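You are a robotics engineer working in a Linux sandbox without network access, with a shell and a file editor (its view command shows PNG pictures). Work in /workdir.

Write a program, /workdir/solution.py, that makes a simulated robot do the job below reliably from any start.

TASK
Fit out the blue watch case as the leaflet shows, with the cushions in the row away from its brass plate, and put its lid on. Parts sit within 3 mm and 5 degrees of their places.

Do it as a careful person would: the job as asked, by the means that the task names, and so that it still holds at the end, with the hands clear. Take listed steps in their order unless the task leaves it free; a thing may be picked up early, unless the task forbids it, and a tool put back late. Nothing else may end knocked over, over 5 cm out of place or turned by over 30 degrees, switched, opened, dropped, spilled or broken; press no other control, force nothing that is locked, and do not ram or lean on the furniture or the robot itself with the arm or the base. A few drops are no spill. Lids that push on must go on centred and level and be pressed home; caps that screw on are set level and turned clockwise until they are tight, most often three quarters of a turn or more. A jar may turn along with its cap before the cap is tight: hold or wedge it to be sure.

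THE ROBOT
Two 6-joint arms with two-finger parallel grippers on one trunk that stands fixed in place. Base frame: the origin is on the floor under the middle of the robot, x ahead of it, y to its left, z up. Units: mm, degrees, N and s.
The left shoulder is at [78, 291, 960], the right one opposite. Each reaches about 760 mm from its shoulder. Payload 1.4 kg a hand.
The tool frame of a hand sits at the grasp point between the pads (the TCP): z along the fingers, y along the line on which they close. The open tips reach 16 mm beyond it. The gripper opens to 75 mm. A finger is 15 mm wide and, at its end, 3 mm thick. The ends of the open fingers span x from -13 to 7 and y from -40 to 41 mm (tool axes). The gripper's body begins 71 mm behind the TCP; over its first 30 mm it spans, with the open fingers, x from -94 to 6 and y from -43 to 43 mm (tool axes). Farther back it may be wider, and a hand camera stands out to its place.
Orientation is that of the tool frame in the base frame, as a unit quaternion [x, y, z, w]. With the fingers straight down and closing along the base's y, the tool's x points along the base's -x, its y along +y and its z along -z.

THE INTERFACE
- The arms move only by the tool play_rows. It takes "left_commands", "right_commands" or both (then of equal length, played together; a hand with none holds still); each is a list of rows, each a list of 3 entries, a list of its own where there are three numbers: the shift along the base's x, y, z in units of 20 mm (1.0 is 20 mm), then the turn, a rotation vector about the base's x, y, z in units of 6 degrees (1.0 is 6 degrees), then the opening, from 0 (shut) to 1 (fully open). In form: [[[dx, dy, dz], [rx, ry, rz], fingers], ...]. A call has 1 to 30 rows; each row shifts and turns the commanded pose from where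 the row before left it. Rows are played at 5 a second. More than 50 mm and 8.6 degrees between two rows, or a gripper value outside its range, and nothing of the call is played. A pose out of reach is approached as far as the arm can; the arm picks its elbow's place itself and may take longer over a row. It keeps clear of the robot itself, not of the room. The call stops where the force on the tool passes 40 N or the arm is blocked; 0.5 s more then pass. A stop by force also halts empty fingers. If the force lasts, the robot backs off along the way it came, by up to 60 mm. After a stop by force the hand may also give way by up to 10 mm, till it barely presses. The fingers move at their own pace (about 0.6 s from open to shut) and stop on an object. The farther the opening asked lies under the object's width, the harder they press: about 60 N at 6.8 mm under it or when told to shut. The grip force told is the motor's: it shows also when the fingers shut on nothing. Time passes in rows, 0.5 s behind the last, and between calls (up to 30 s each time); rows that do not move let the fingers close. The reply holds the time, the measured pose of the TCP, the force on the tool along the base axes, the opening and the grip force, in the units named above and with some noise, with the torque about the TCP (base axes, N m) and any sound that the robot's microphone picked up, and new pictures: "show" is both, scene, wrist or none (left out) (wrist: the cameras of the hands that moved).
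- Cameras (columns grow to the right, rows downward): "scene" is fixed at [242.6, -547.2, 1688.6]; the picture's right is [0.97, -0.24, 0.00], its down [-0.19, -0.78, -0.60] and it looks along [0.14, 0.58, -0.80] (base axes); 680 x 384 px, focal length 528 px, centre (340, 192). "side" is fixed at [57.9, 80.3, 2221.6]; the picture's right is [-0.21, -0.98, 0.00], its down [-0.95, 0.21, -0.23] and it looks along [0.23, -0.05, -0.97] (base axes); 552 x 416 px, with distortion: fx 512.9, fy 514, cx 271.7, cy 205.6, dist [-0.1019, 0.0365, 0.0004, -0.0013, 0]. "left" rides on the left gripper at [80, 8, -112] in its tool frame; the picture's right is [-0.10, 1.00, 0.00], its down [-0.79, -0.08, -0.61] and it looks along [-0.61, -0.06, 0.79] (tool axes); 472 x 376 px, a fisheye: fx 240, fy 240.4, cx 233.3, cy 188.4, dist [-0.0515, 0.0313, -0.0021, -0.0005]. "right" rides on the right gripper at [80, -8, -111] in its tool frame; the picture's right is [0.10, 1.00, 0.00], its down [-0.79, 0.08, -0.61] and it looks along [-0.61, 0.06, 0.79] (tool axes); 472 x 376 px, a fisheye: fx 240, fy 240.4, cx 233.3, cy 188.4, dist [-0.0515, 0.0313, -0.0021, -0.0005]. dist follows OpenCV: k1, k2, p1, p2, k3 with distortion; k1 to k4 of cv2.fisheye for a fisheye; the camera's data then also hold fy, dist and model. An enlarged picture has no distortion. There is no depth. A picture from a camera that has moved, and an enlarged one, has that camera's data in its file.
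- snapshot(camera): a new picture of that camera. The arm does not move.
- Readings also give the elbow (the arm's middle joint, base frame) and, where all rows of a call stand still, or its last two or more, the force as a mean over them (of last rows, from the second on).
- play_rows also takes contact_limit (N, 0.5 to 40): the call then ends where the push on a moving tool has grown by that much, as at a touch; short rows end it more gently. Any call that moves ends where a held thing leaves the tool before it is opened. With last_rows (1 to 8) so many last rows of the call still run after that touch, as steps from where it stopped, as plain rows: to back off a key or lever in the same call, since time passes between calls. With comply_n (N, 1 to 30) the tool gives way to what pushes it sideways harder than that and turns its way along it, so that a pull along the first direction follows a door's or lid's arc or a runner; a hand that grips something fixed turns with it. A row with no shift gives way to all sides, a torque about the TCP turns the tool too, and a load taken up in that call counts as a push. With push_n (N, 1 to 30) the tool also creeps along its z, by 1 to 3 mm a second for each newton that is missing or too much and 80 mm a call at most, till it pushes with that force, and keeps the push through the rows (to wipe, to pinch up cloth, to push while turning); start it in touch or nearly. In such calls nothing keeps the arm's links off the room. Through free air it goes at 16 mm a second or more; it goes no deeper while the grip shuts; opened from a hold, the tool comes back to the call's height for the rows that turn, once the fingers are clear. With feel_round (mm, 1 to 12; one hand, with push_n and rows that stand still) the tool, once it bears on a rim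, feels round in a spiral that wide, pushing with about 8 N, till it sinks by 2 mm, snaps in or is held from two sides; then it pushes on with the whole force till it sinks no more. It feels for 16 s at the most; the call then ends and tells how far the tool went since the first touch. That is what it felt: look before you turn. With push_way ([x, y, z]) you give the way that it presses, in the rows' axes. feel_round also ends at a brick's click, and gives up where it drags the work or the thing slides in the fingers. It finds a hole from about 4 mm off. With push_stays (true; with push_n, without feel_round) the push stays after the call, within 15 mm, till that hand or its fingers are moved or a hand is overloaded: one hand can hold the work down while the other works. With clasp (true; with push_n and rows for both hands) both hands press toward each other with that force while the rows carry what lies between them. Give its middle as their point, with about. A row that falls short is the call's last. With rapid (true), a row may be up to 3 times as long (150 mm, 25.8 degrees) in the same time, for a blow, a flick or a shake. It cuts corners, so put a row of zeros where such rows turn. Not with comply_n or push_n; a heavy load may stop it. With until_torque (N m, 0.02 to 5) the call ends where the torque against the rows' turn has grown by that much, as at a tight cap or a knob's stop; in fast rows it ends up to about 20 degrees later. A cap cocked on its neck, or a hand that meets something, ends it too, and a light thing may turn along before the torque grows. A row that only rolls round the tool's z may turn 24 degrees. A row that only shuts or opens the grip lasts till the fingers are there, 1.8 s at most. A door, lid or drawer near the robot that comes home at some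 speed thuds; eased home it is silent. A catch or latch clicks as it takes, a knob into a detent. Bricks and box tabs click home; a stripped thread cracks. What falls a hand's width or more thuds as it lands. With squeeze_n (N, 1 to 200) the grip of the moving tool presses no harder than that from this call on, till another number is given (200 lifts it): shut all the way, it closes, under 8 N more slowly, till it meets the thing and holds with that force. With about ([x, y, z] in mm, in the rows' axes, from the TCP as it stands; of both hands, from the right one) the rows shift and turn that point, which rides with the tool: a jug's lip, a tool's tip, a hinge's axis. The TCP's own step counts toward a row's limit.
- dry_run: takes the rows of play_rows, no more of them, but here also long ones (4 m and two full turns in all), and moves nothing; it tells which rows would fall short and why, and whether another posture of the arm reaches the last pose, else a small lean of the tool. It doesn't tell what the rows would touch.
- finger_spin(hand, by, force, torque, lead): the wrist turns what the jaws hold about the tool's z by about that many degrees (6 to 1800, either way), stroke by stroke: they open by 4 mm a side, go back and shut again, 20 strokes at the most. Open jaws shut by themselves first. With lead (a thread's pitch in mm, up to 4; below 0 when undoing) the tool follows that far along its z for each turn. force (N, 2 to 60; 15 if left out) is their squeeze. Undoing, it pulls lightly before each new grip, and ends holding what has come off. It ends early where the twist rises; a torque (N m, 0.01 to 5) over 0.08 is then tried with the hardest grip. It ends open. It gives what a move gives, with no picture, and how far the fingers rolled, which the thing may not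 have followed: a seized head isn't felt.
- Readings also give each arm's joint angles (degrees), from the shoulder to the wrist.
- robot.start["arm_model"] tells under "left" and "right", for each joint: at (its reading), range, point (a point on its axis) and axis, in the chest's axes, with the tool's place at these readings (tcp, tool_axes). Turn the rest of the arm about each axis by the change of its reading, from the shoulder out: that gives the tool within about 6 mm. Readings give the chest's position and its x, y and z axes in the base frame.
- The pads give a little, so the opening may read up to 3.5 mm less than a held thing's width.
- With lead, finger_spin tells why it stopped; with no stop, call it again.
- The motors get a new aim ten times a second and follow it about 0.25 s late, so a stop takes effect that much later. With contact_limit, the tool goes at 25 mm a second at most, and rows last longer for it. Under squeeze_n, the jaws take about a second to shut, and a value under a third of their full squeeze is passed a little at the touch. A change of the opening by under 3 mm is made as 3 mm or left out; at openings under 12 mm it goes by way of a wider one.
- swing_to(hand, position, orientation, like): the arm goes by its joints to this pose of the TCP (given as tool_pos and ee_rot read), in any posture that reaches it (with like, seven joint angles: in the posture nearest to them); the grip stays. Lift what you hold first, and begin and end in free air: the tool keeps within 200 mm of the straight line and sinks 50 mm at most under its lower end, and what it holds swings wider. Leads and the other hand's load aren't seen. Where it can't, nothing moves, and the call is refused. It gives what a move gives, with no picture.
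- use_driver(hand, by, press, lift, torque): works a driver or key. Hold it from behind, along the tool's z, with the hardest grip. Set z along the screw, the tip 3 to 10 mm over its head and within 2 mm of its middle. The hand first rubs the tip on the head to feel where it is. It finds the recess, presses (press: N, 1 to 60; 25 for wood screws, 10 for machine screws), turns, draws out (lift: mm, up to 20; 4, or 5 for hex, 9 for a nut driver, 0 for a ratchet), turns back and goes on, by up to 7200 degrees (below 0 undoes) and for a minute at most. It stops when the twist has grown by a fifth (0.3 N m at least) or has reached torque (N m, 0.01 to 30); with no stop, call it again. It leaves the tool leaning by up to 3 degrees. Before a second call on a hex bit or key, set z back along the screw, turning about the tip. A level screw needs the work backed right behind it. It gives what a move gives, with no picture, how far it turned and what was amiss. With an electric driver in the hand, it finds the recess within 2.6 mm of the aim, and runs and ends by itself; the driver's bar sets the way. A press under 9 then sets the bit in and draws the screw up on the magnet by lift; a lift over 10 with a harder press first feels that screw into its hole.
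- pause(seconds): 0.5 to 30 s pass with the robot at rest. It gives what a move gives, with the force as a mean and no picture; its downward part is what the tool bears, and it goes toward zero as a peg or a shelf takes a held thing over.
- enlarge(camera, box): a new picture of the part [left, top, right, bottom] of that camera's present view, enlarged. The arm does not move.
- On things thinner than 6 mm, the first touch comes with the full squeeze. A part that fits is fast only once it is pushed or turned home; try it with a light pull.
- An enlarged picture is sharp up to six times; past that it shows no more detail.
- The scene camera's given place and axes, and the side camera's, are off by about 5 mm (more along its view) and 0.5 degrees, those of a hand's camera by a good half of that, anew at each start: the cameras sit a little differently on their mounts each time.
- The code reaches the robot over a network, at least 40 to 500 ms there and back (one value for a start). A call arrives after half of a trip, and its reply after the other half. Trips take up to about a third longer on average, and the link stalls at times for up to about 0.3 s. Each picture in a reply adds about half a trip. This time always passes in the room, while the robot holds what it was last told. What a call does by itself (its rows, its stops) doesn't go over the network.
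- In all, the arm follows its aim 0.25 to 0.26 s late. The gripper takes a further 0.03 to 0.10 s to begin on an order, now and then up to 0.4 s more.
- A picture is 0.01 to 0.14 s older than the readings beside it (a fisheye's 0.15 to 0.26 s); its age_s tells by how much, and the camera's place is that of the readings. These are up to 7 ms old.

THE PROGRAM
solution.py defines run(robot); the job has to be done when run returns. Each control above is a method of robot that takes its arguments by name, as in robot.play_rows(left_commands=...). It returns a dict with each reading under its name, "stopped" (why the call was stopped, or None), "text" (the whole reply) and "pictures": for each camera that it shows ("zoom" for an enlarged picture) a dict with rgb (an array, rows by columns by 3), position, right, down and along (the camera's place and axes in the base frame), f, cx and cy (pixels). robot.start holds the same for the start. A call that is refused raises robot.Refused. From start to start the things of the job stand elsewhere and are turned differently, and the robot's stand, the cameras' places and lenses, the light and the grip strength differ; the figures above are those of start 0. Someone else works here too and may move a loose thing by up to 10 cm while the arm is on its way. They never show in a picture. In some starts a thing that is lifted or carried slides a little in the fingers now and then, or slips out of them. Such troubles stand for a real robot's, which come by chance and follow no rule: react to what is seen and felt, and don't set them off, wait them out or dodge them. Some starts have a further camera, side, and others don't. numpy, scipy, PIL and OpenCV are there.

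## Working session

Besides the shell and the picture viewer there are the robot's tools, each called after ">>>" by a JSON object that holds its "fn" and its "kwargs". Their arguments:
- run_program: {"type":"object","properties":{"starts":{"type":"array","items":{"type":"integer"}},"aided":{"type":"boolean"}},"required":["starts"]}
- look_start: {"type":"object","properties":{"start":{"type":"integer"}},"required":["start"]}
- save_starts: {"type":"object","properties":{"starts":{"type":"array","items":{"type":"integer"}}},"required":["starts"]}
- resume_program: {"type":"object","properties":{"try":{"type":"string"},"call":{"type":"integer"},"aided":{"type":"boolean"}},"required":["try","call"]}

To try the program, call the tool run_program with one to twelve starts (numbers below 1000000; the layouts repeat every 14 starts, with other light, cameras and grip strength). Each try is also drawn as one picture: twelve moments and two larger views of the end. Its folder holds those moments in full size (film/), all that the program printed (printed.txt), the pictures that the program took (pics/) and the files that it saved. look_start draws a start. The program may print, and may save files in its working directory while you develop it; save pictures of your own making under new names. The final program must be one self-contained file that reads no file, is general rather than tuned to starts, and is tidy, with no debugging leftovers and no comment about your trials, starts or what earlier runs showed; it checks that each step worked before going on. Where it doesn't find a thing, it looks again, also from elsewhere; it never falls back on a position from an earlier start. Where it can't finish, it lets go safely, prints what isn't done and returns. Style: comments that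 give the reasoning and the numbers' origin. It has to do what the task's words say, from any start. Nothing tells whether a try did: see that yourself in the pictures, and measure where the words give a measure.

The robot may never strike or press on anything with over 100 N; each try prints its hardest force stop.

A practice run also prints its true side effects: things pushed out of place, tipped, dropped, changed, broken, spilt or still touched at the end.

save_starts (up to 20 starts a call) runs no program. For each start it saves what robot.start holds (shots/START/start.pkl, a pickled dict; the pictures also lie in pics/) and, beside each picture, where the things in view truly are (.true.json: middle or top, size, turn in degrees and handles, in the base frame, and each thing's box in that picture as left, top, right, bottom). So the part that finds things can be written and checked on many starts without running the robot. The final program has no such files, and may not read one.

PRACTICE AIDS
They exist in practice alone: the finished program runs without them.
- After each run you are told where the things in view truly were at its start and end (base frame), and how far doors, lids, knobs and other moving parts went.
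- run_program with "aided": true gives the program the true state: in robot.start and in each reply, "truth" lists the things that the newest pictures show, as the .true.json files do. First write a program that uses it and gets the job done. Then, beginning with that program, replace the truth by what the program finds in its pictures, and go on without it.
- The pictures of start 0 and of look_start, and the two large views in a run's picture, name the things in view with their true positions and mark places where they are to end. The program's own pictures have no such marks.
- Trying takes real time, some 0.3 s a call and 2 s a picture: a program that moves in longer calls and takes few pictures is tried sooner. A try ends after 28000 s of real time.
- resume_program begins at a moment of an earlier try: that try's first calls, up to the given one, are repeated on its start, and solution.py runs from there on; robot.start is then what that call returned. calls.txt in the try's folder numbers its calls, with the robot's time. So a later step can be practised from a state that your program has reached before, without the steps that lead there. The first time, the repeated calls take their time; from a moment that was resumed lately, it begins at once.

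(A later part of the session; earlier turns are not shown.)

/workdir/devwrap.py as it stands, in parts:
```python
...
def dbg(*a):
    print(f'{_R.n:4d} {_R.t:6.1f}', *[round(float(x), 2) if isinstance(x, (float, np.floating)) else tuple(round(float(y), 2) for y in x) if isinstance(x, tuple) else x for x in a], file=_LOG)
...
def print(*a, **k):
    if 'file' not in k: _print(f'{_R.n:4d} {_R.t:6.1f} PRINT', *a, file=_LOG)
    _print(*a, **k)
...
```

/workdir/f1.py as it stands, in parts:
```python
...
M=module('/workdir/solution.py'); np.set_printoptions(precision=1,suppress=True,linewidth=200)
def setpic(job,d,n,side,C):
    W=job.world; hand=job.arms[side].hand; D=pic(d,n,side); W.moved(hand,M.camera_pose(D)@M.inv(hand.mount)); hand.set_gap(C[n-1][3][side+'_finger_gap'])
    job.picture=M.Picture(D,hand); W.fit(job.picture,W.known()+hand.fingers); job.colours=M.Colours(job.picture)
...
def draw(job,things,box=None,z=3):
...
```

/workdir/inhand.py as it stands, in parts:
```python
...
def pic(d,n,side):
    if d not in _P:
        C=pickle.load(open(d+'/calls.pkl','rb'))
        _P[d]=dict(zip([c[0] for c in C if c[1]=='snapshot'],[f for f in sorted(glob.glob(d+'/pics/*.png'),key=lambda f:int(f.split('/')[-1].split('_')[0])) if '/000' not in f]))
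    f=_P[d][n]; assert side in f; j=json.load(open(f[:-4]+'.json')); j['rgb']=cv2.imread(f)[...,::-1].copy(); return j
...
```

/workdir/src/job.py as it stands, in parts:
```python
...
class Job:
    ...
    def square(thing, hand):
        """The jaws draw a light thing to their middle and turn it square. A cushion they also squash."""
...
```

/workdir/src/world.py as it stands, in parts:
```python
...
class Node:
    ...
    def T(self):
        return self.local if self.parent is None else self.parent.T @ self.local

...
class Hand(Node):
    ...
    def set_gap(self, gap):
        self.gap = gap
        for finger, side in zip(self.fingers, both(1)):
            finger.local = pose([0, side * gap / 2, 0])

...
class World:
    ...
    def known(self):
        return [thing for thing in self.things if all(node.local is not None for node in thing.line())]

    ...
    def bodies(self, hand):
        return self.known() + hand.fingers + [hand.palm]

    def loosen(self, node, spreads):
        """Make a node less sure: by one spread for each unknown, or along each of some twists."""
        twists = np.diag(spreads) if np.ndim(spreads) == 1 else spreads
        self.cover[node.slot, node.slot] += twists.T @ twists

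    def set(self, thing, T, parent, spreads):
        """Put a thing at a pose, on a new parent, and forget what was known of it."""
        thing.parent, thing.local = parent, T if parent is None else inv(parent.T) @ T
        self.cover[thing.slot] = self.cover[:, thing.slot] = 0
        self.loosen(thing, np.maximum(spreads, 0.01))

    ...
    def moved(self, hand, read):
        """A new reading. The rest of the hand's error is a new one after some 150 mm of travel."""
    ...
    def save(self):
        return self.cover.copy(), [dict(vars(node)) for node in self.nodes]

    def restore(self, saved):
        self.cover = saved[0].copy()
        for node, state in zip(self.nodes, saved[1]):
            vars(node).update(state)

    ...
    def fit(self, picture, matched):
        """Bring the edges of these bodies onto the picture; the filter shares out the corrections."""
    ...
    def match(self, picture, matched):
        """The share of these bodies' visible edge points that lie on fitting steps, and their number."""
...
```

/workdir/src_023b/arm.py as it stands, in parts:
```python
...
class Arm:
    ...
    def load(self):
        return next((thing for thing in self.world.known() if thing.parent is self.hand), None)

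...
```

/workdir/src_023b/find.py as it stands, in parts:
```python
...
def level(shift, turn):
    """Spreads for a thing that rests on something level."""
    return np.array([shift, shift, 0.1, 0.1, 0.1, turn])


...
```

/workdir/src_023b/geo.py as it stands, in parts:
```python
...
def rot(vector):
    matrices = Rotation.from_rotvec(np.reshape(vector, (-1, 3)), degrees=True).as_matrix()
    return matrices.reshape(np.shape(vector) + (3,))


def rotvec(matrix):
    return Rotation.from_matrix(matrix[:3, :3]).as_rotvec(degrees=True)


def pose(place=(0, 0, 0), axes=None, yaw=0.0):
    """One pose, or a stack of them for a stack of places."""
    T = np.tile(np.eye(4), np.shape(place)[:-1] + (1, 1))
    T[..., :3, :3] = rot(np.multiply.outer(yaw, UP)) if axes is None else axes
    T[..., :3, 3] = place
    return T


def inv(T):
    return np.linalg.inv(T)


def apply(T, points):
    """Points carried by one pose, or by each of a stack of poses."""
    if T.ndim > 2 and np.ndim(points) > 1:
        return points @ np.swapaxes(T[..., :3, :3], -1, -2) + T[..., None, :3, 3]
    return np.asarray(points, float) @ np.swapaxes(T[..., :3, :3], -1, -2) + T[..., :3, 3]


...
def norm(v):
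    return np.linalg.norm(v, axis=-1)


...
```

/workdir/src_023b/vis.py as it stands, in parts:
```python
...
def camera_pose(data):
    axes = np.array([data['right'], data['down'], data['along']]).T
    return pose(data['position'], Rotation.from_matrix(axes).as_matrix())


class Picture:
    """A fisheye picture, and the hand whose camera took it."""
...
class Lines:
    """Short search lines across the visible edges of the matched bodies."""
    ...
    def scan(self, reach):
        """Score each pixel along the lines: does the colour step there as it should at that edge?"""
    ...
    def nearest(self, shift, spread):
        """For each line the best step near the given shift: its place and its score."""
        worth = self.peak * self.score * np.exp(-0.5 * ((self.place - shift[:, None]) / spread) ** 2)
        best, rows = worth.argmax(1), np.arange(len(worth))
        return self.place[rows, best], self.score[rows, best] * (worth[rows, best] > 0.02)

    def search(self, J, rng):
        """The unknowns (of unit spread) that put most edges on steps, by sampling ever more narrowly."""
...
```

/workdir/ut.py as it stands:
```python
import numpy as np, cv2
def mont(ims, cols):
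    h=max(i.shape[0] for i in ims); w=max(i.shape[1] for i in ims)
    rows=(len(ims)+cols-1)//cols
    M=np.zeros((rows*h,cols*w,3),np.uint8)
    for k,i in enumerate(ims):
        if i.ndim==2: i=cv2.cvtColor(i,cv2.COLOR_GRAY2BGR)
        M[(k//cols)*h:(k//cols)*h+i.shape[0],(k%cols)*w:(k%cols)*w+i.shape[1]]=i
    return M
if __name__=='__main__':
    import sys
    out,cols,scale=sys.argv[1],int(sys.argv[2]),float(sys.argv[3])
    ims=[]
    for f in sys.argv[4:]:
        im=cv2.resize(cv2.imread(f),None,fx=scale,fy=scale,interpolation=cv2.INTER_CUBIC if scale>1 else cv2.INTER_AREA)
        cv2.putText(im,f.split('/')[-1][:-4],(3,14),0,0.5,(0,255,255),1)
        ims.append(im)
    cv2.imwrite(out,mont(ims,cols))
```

View /workdir/v/a.png

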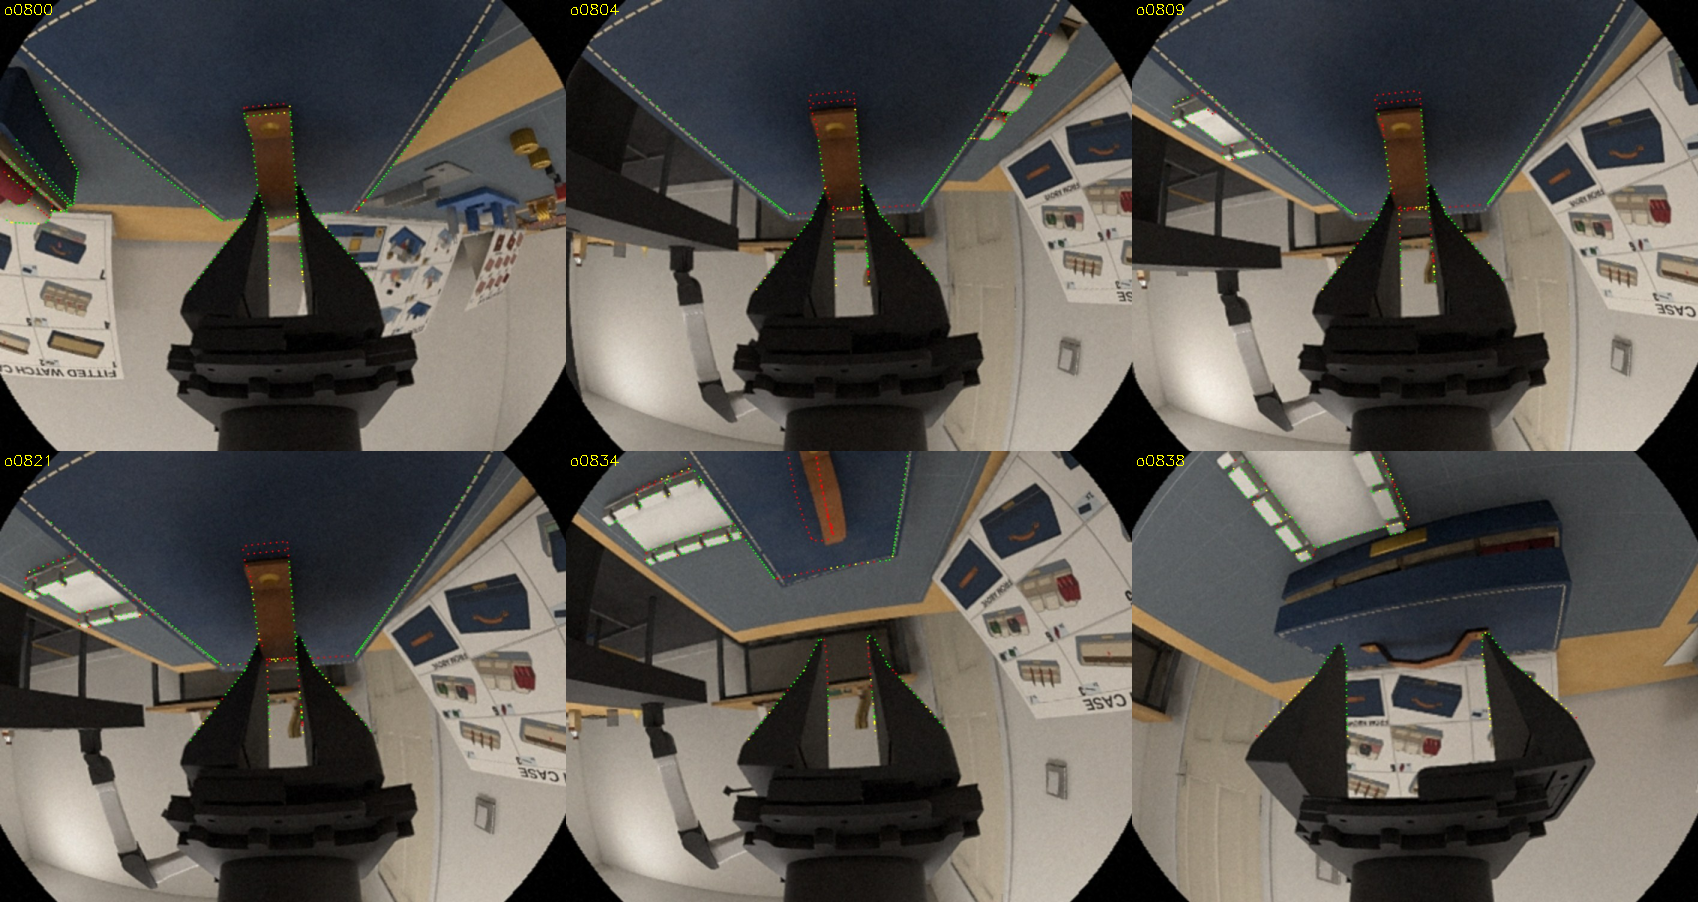

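```bash
cd /workdir; cat inhand.py | head -30; cat replay.py | head -30; ls runs/024_start19/ck07* runs/024_start19/ck08*; grep -h "refit TAKEN" runs/0{19,20,21,22,24}_*/dbg.txt | cut -c1-130 | head -60
```

```text
"""Offline: re-estimates a recorded move from its checkpoint up to the first held views."""
import sys,re,pickle,glob,json,cv2,numpy as np
from replay import module
def moves(d,kind):
    out=[];ck=None
    for l in open(d+'/dbg.txt'):
        w=l.split()
        if 'checkpoint' in l: ck=int(w[0])
        if 'MOVE' in l: m=re.search(r'MOVE (.*) (left|right) lean (\d+)',l); cur=dict(ck=ck,n=int(w[0]),kind=m.group(1),side=m.group(2),lean=int(m.group(3)),at=np.array(l.split('from [')[1].split(']')[0].split(),float),held=[]); out.append(cur)
        if 'in hand' in l: cur['grip']=int(w[0])
        if ' held [' in l: cur['held'].append(int(w[0]))
    return [m for m in out if m['kind']==kind and m['held'] and m['ck']==m['n']]
_P={}
def pic(d,n,side):
    if d not in _P:
        C=pickle.load(open(d+'/calls.pkl','rb'))
        _P[d]=dict(zip([c[0] for c in C if c[1]=='snapshot'],[f for f in sorted(glob.glob(d+'/pics/*.png'),key=lambda f:int(f.split('/')[-1].split('_')[0])) if '/000' not in f]))
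    f=_P[d][n]; assert side in f; j=json.load(open(f[:-4]+'.json')); j['rgb']=cv2.imread(f)[...,::-1].copy(); return j
def load(M,d,ck):
    M._R=type('R',(),dict(n=0,t=0))()
    job=M._Unpickler(open(f'{d}/ck{ck:04d}.pkl','rb')).load()
    for n in job.world.nodes+[f for h in job.world.hands for f in h.fingers+[h.palm]]: n.shape=M.SHAPES.get(n.kind)
    return job
def LOOSE(M,W,th,hand):
    if getattr(M,'GRAV',0):
        g=np.r_[hand.T[2,:3],0,0,0]*6; W.cover[th.slot,th.slot]+=np.outer(g,g); W.loosen(th,[.3,.1,.3,.1,M.GRAV,.1])
    else: W.loosen(th,[3,.3,3,.3,3,.3])
def run(M,d,C,m,upto=2):
    job=load(M,d,m['ck']); W=job.world; arm=job.arms[m['side']]; hand=arm.hand
    th=min((t for t in W.known() if t.kind==m['kind']),key=lambda t:np.linalg.norm(t.T[:3,3]-m['at'])); P=[]
"""Replays a recorded try through its own solution.py (or another), with hooks."""
import sys,os,pickle,glob,json,types,copy,cv2,numpy as np
class Fake:
    Refused=RuntimeError
    def __init__(s,d):
        s.C=pickle.load(open(d+'/calls.pkl','rb')); s.i=0
        s.pics=[f for f in sorted(glob.glob(d+'/pics/*.png'),key=lambda f:int(os.path.basename(f).split('_')[0])) if not os.path.basename(f).startswith('000')]
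        st=int(d.split('start')[-1]); f=f'/workdir/shots/{st}/start.pkl'
        s.start=pickle.load(open(f if os.path.exists(f) else f'/workdir/shots/{st%14}/start.pkl','rb'))
        if os.path.exists(d+'/start.pkl'): s.start=pickle.load(open(d+'/start.pkl','rb'))
    def __getattr__(s,name):
        def call(**kw):
            if s.i>=len(s.C): raise SystemExit
            n,nm,k,r=s.C[s.i]; s.i+=1
            if nm!=name: print('diverged at',n,nm,name); raise SystemExit
            r=dict(r)
            if name=='snapshot':
                f=s.pics.pop(0); j=json.load(open(f[:-4]+'.json')); j['rgb']=cv2.imread(f)[...,::-1].copy(); r['pictures']={kw['camera']:j}
            return r
        return call
def module(path):
    os.makedirs('/tmp/rp%d'%os.getpid(),exist_ok=True); os.chdir('/tmp/rp%d'%os.getpid())
    m=types.ModuleType('sol'); sys.modules['sol']=m; exec(compile(open(path).read(),path,'exec'),m.__dict__); m.dbg_look=lambda *a:None
    return m
runs/024_start19/ck0727.pkl
runs/024_start19/ck0746.pkl
runs/024_start19/ck0792.pkl
runs/024_start19/ck0838.pkl
runs/024_start19/ck0885.pkl
 206  359.9 refit TAKEN case 28 (0.17, 598.05) (0.89, 470.41) [-8.8  1.4  0.2 -0.1 -0.2 -3.3]
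 531  919.6 refit TAKEN roll 4 (0.64, 47.24) (0.87, 48.39) [-0.2 -0.   2.  -0.1 -0.4  0. ]
 587 1019.7 refit TAKEN coffer 5 (0.64, 37.73) (0.77, 39.73) [ 0.7 -0.4 -0.   0.1 -0.1  1.4]
 631 1092.5 refit TAKEN pad 29 (0.17, 93.12) (0.53, 89.05) [ 0.9 -0.   3.8  0.   0.1  0. ]
 535  922.9 refit TAKEN cushion 12 (0.59, 47.49) (0.79, 46.91) [0.2 0.1 1.7 0.1 1.4 0. ]
 701 1197.7 refit TAKEN pad 49 (0.15, 89.48) (0.54, 91.21) [ 4.6  0.  11.4 -0.   1.5 -0. ]
 463  737.5 refit TAKEN cushion 34 (0.79, 42.22) (0.82, 52.75) [-0.1 -0.  -0.2  0.   0.8 -0. ]
  26   56.2 refit TAKEN roll 1 (0.39, 25.94) (0.85, 28.78) [ -8.2 -16.6   0.1  -0.   -0.    1. ]
 485  786.9 refit TAKEN roll 13 (0.32, 38.89) (0.98, 29.44) [-0.6 -1.1  1.1 -0.4  7.6 -0.3]
   6   11.2 refit TAKEN case 0 (0.51, 203.63) (0.74, 206.93) [-1.4 -7.7 -0.   0.  -0.  -0. ]
 319  519.9 refit TAKEN cushion 14 (0.35, 55.32) (0.63, 54.9) [ 1.1  0.   4.2  0.  -0.1 -0.1]
 347  566.5 refit TAKEN cushion 33 (0.56, 43.45) (0.74, 43.47) [ 1.2  2.4 -0.1  0.2  0.2  2.4]
 482  781.9 refit TAKEN roll 59 (0.64, 50.1) (0.78, 60.37) [-0.2 -0.  -0.5 -0.   1.2 -0. ]
  13   26.4 refit TAKEN coffer 1 (0.51, 44.32) (0.67, 45.61) [-1.9 -2.6 -0.   0.  -0.   4. ]
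 435  737.5 refit TAKEN cushion 42 (0.62, 48.04) (0.78, 48.86) [0.3 0.  0.4 0.  1.1 0. ]
  84  137.2 refit TAKEN pad 4 (0.63, 20.91) (0.8, 23.87) [-2.7  0.1 -0.   0.1  0.1 -8.7]
 196  321.6 refit TAKEN cushion 6 (0.62, 30.31) (0.8, 31.91) [-0.6  0.4 -0.  -0.   0.  -8.6]
 474  765.7 refit TAKEN cushion 22 (0.64, 48.62) (0.79, 49.49) [-0.5  0.   0.3 -0.   1.9 -0.1]
 841 1360.8 refit TAKEN lid 30 (0.91, 168.65) (0.92, 198.48) [ 0.2  0.  -0.1 -0.   0.  -0. ]
 312  536.0 refit TAKEN pad 11 (0.17, 61.67) (0.89, 62.35) [ -8.3  -0.7  -0.   -0.5  -0.  -10. ]
 368  635.4 refit TAKEN roll 0 (0.15, 30.12) (1.0, 37.09) [  9.5  -4.1  -0.   -0.   -0.  -27.3]
 271  486.5 refit TAKEN pad 9 (0.41, 25.31) (0.89, 23.69) [-1.  -4.5  0.   0.1  0.1 -1.8]
 324  593.3 refit TAKEN roll 0 (0.24, 27.54) (0.83, 26.98) [ -7.4   3.2  -0.    0.   -0.  -16.7]
 349  643.1 refit TAKEN cushion 0 (0.0, 35.49) (0.78, 33.52) [10.4 -7.3  0.  -0.  -0.  -2. ]
 391  688.5 refit TAKEN holder 15 (0.62, 20.55) (0.78, 23.87) [ 0.3 -0.7 -0.1 -0.2 -0.  -0.3]
 661 1172.1 refit TAKEN roll 28 (0.39, 53.08) (0.56, 54.72) [ 2.   0.   5.5 -0.  -0.3  0.1]
 804 1421.8 refit TAKEN lid 27 (0.56, 162.0) (0.75, 158.46) [ 4.2 -0.3  4.2  0.2  0.4 -0.2]
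1303 2367.8 refit TAKEN case 3 (0.55, 224.77) (0.86, 238.22) [-0.5  0.8  0.1  0.1  0.3  6.4]
 489  921.1 refit TAKEN roll 7 (0.42, 42.26) (0.81, 37.09) [ 5.2  0.2 -0.2 -0.5  0.6 -0.5]
 653 1228.0 refit TAKEN roll 29 (0.73, 53.15) (0.93, 53.56) [-0.4  0.   1.8  0.1 -1.6  0. ]
 542  952.5 refit TAKEN roll 15 (0.4, 37.77) (0.55, 41.7) [ 0.   0.  -0.5  0.   1.2 -0. ]
```

```bash
cd /workdir; grep -E "refit TAKEN" -A1 runs/0{19,20,21,22,24}_*/dbg.txt | grep " held " | cut -c1-150; cat > s1.py <<'EOF'
"""Offline: true slide of a held thing by a wide multi-start."""
from f1 import *
import re,os
def held_state(run,n):
    d='/workdir/runs/'+run; C={c[0]:c for c in pickle.load(open(d+'/calls.pkl','rb'))}
    ck=max(k for k in (int(f[-8:-4]) for f in glob.glob(d+'/ck*.pkl')) if k<n)
    for l in open(d+'/dbg.txt'):
        w=l.split()
        if 'MOVE' in l and int(w[0])<n: m=re.search(r'MOVE (.*) (left|right) lean (\d+)',l); kind,side=m.group(1),m.group(2); at=np.array(l.split('from [')[1].split(']')[0].split(),float)
        if 'in hand' in l and int(w[0])<n: grip=int(w[0])
    job=load(M,d,ck); W=job.world; hand=job.arms[side].hand
    th=min((t for t in W.known() if t.kind==kind),key=lambda t:np.linalg.norm(t.T[:3,3]-at))
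    snaps=[k for k in range(ck,n+1) if k in C and C[k][1]=='snapshot']
    for k in snaps[:-1]:
        if k==grip:
            hand.set_gap(C[k-1][3][side+'_finger_gap'])
            D=pic(d,k,side); W.moved(hand,M.camera_pose(D)@M.inv(hand.mount))
            if kind in M.SMALL: job.square(th,hand)
            W.loosen(th,M.level(1,2))
        elif k<grip: W.loosen(th,M.level(1,1))
        setpic(job,d,k,C[k][2]['camera'],C)
        if k==grip: W.set(th,th.T,hand,np.array([0.5,0.15,0.5,0.2,0.3,0.15]))
    m0=W.match(job.picture,[th])
    D=pic(d,n,side); W.moved(hand,M.camera_pose(D)@M.inv(hand.mount)); hand.set_gap(C[n-1][3][side+'_finger_gap']); job.picture=M.Picture(D,hand)
    W.fit(job.picture,[t for t in W.known() if t is not th]+hand.fingers)
    return job,th,hand,m0
CASES=[]
if __name__=='__main__':
    ims=[]
    for a in sys.argv[1:]:
        run,n=a.split(':'); job,th,hand,m0=held_state(run,int(n)); W=job.world; L0=th.local; sv=W.save(); res=[]
        for dx in (-4,0,4,8,12):
          for dz in (0,4,8,12,16):
            for ry in (-8,0,8):
                W.restore(sv); th.local=M.pose([dx,0,dz+10],M.rot([0,ry,0]))@M.pose([0,0,-10])@L0; W.loosen(th,[2,.2,2,.3,4,.3]); W.fit(job.picture,[th]); s,c=W.match(job.picture,[th]); res.append(((3*s-2)*c,s,c,th.local))
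        res.sort(key=lambda r:-r[0]); print(a,th.kind,'before',np.round(m0,2).tolist(),'down',-hand.T[2,:3]*10)
        for r in res[:4]:
            D=r[3]@M.inv(L0); print('   ',round(r[1],2),round(r[2]),'tip shift',M.apply(D,[0,0,10.])-[0,0,10],'turn',M.rotvec(D))
        th.local=res[0][3]; ims.append(draw(job,[th],150,2))
    cv2.imwrite('/workdir/v/a.png',mont(ims,3))
EOF
```

```text
runs/020_start0/dbg.txt- 531  919.6   held [ 0.9  0.2  3.5  0.1 -0.6  0. ] (0.87, 48.39) gap 17.1
runs/020_start0/dbg.txt- 631 1092.5   held [1.7 0.  4.1 0.1 0.  0.1] (0.53, 89.05) gap 54.2
runs/020_start11/dbg.txt- 535  922.9   held [1.5 0.1 3.4 0.  1.4 0.1] (0.79, 46.91) gap 40.2
runs/020_start11/dbg.txt- 701 1197.7   held [ 4.7  0.  11.5 -0.1  1.5 -0. ] (0.54, 91.21) gap 53.8
runs/020_start2/dbg.txt- 463  737.5   held [ 0.1 -0.  -0.2  0.   0.8 -0. ] (0.82, 52.75) gap 40.5
runs/021_start17/dbg.txt- 319  519.9   held [ 1.4  0.   4.2  0.  -0.2 -0.1] (0.63, 54.9) gap 40.6
runs/021_start17/dbg.txt- 482  781.9   held [-0.1  0.  -0.7 -0.1  1.3 -0.1] (0.78, 60.37) gap 17.6
runs/021_start20/dbg.txt- 435  737.5   held [0.6 0.1 0.5 0.  1.2 0.1] (0.78, 48.86) gap 41.2
runs/021_start22/dbg.txt- 199  325.5   held [-0.1  0.   0.1  0.  -0.1  0. ] (0.95, 68.46) gap 3.0
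runs/021_start22/dbg.txt- 474  765.7   held [-1.   0.   0.6 -0.   2.2 -0.1] (0.79, 49.49) gap 38.9
runs/021_start22/dbg.txt- 841 1360.8   held [ 0.3  0.1 -0.  -0.1  0.1 -0. ] (0.92, 198.48) gap 15.9
runs/024_start19/dbg.txt- 661 1172.1   held [ 1.9  0.1  5.5  0.1 -0.2  0.2] (0.56, 54.72) gap 17.2
runs/024_start19/dbg.txt- 804 1421.8   held [ 4.3 -0.3  4.1  0.1  0.4 -0.3] (0.75, 158.46) gap 16.0
runs/024_start26/dbg.txt- 653 1228.0   held [ 0.3 -0.1  3.1 -0.  -1.5  0.1] (0.93, 53.56) gap 17.4
runs/024_start27/dbg.txt- 542  952.5   held [ 0.   0.  -0.7  0.   1.3 -0. ] (0.55, 41.7) gap 17.6
```

```bash
cd /workdir; python3 s1.py 024_start19:804 024_start19:661 024_start26:653 024_start27:542 020_start11:701 020_start0:631 021_start17:319 020_start0:531 020_start11:535 2>&1 | cut -c1-150
```

```text
024_start19:804 lid before [0.89, 161.0] down [6.8 0.5 7.3]
    0.79 148 tip shift [-1.9 -0.   9.8] turn [ 0.2  0.4 -0.3]
    0.79 146 tip shift [-2.1 -0.  10.1] turn [ 0.2  0.4 -0.3]
    0.79 145 tip shift [-2.1 -0.  10. ] turn [ 0.2  0.4 -0.3]
    0.78 149 tip shift [-1.9 -0.   9.8] turn [ 0.2  0.4 -0.3]
024_start19:661 roll before [0.8, 57.27] down [3.2 0.2 9.5]
    0.67 50 tip shift [3.  0.2 4.2] turn [0.2 0.4 0.4]
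    0.65 50 tip shift [1.4 0.2 4. ] turn [0.2 3.5 0.4]
    0.65 50 tip shift [1.1 0.1 4.4] turn [0.2 3.5 0.4]
    0.64 53 tip shift [1.7 0.1 6.1] turn [ 0.1 -0.3  0.3]
024_start26:653 roll before [0.73, 55.05] down [1.6 0.  9.9]
    0.95 53 tip shift [ 0.9 -0.   3.7] turn [ 0.  -2.4  0. ]
    0.95 53 tip shift [0.9 0.  3.8] turn [ 0.  -2.4  0. ]
    0.99 46 tip shift [0.1 0.1 5.2] turn [ 0.2 -2.8  0.1]
    0.95 52 tip shift [0.7 0.  4. ] turn [ 0.1 -2.4  0.1]
024_start27:542 roll before [0.3, 54.28] down [ 4.2 -0.1  9.1]
    0.69 26 tip shift [-2.3  0.1  9.6] turn [ 0.  13.2 -0.1]
    0.65 8 tip shift [ 6.8  0.1 16.1] turn [-0.1  8.4 -0.2]
    0.65 33 tip shift [-4.   0.  10.5] turn [-0.1 12.1 -0.1]
    0.64 52 tip shift [-1.   0.4 -2.4] turn [0.5 4.3 0.2]
020_start11:701 pad before [0.62, 95.41] down [ 3.3 -0.1  9.5]
    0.65 88 tip shift [ 4.7 -0.2 11.9] turn [-0.1  3.1  0.2]
    0.65 86 tip shift [ 4.8 -0.1 11.9] turn [-0.   3.3  0.2]
    0.65 91 tip shift [ 4.6  0.  11.9] turn [ 0.   3.  -0.1]
    0.64 87 tip shift [ 4.8 -0.1 11.8] turn [-0.1  3.2  0.1]
020_start0:631 pad before [0.83, 96.96] down [3.3 0.1 9.4]
    0.62 88 tip shift [1.9 0.1 3.9] turn [ 0.1 -1.3 -0. ]
    0.61 89 tip shift [2.  0.1 3.7] turn [ 0.1 -1.  -0.1]
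    0.6 87 tip shift [ 1.7 -0.   3.9] turn [ 0.  -0.4  0.1]
    0.6 86 tip shift [1.7 0.  3.8] turn [ 0.1 -0.1  0. ]
021_start17:319 cushion before [0.78, 49.76] down [3.4 0.3 9.4]
    0.71 55 tip shift [2.5 0.1 4.1] turn [-0.  -7.  -0.2]
    0.71 56 tip shift [2.1 0.1 4.7] turn [ 0.  -6.9 -0.2]
    0.7 57 tip shift [2.3 0.  4.4] turn [-0.  -7.1 -0.2]
    0.7 57 tip shift [2.4 0.  4.4] turn [-0.  -6.8 -0.2]
020_start0:531 roll before [0.81, 52.77] down [1.8 0.2 9.8]
    0.91 46 tip shift [0.8 0.1 4.4] turn [-0.  -1.2  0. ]
    0.91 46 tip shift [0.6 0.  4.6] turn [-0.  -1.2  0.1]
    0.9 47 tip shift [0.5 0.  4.9] turn [-0.  -1.2  0.1]
    0.9 47 tip shift [ 0.3 -0.   5.2] turn [-0.1 -1.3  0.1]
020_start11:535 cushion before [0.44, 43.12] down [ 4.7 -0.   8.9]
    0.86 53 tip shift [-0.6  0.4  4.5] turn [0.2 4.5 0.2]
    0.86 53 tip shift [-0.6  0.5  4.6] turn [0.2 4.1 0.1]
    0.85 53 tip shift [-0.4  0.4  4.2] turn [0.2 4.8 0.1]
    0.85 48 tip shift [-1.3  0.7  6.7] turn [0.5 0.9 0. ]
```

View /workdir/v/a.png

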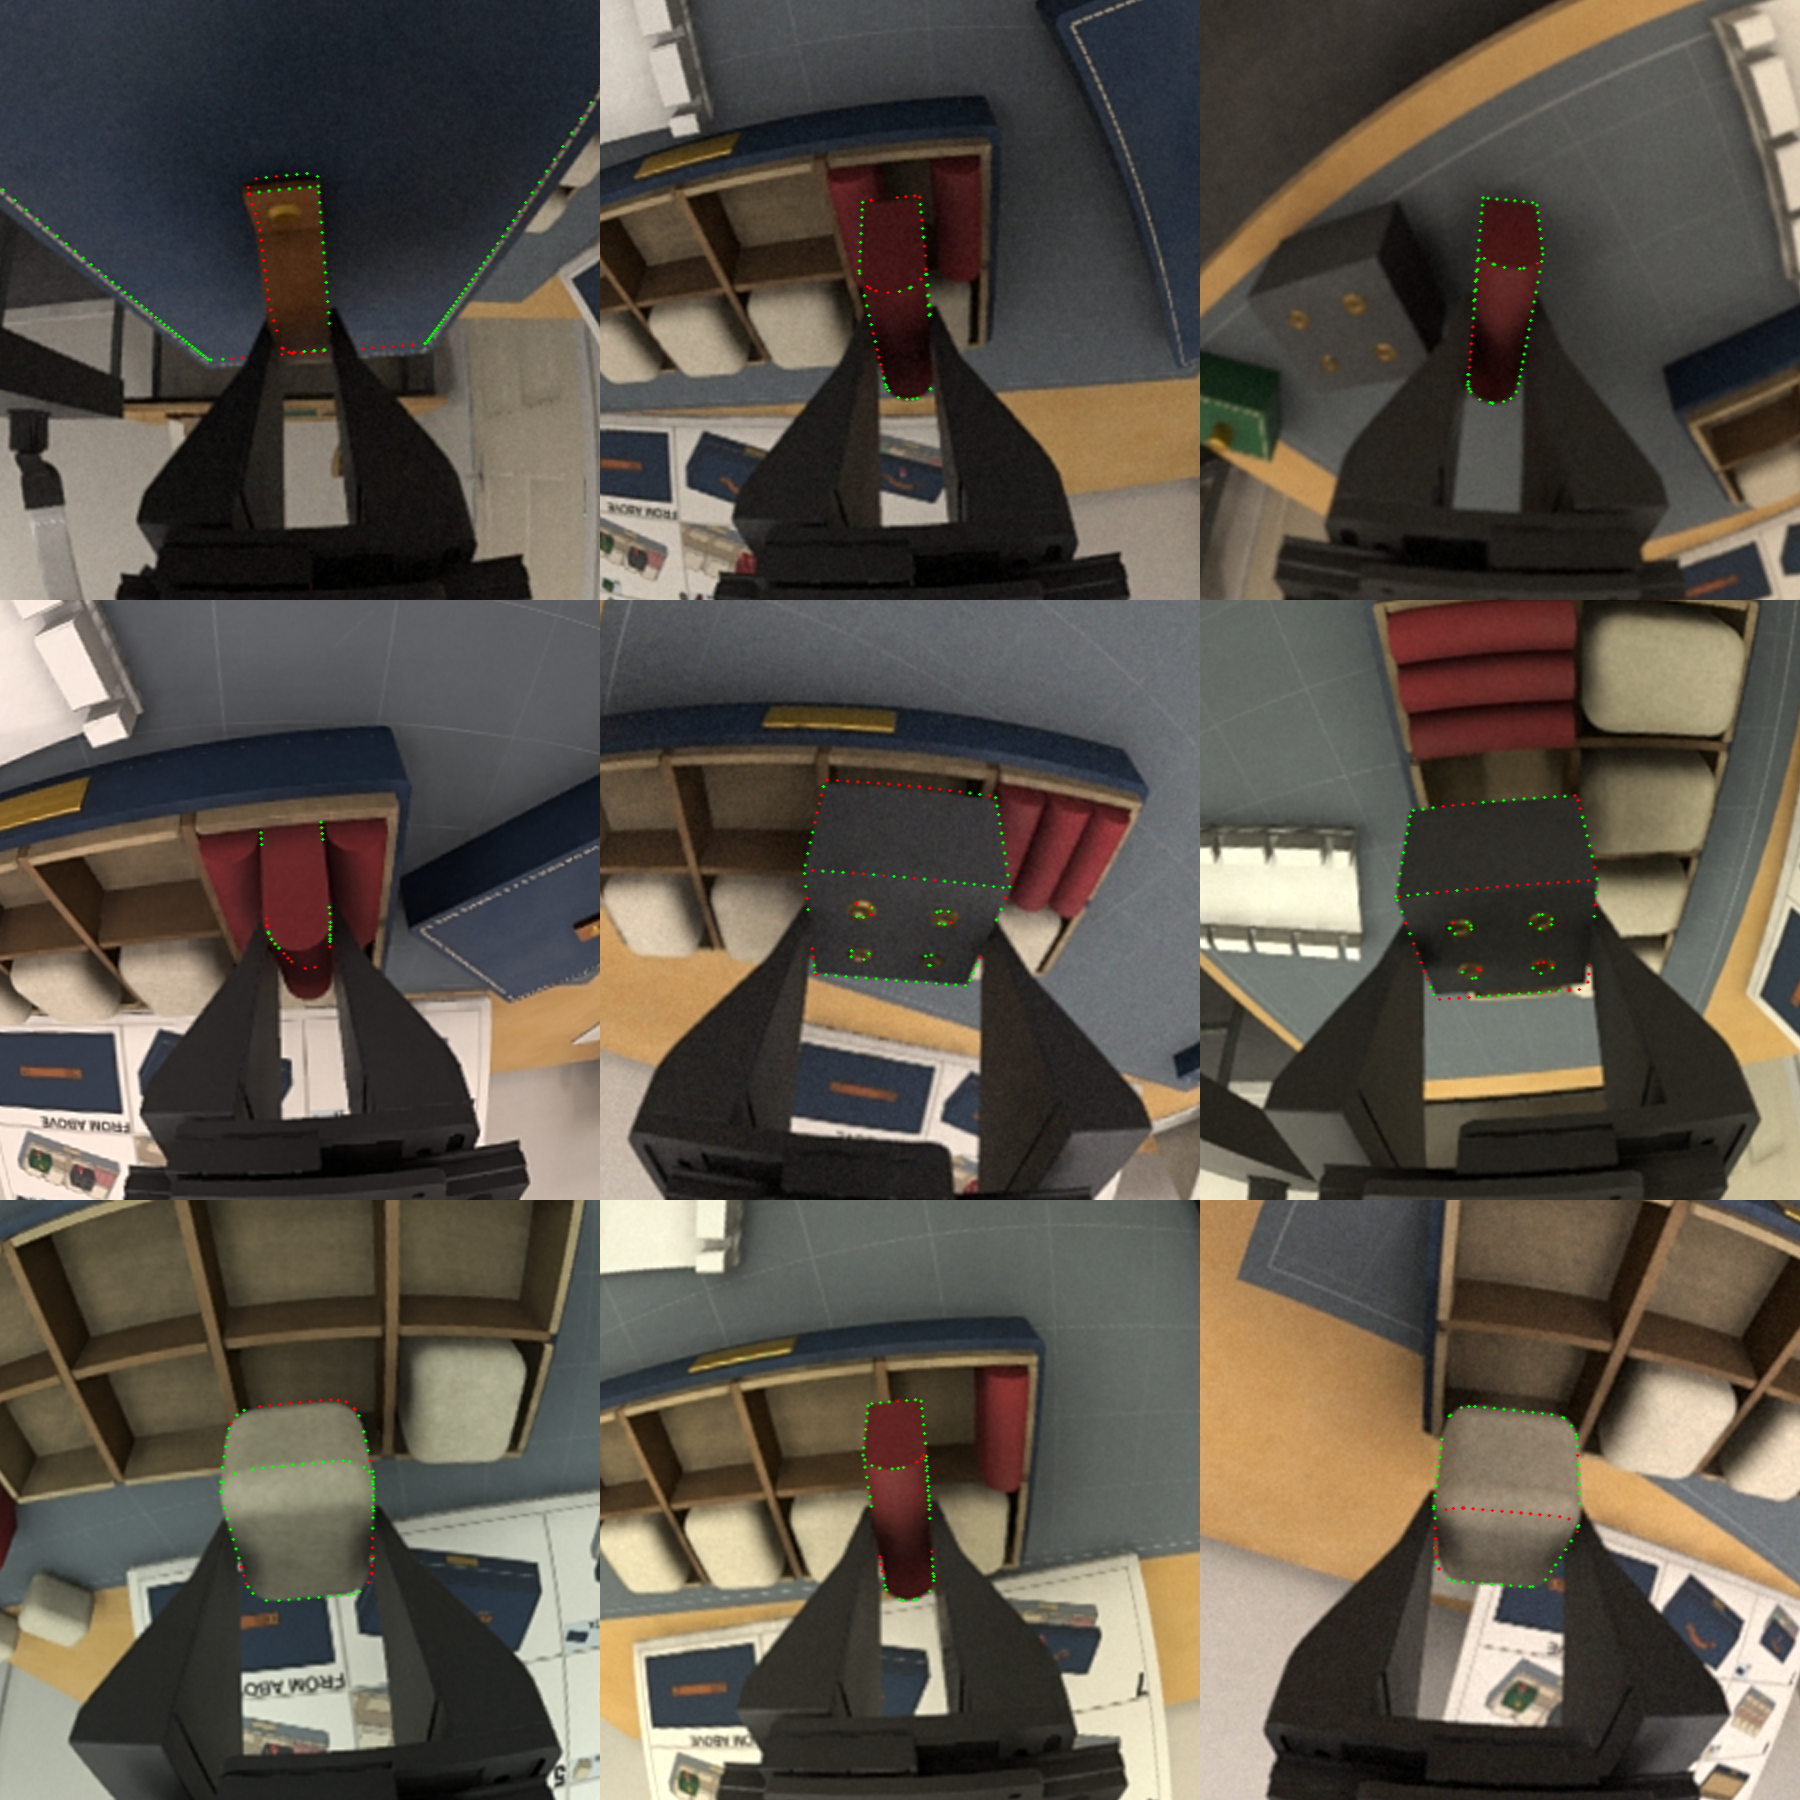

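```bash
cd /workdir; cat > s2.py <<'EOF'
from s1 import *
d='/workdir/runs/024_start19'
a,b=pic(d,800,'left')['rgb'],pic(d,804,'left')['rgb']
job,th,hand,m0=held_state('024_start19',804); W=job.world
print(W.match(job.picture,[th]))
def big(im): return cv2.resize(np.clip(im[:200,:,::-1]*1.6,0,255).astype(np.uint8),None,fx=3,fy=3,interpolation=cv2.INTER_CUBIC)
B=big(b); L=M.Lines(job.picture,W.bodies(hand),[th]); L.scan(3); pl,w=L.nearest(np.zeros(len(L.uv)),1.5)
for uv,p,ww in zip(L.uv,pl,w): cv2.circle(B,tuple(np.rint(((uv+.5)*3-.5)*16).astype(int)),16,(0,255,0) if ww>.25 and abs(p)<1.2 else (0,0,255),-1,cv2.LINE_AA,4)
cv2.imwrite('/workdir/v/a.png',np.vstack([big(a),B]))
EOF
python3 s2.py
```

```text
(np.float64(0.5714285714285714), np.float64(161.0))
```

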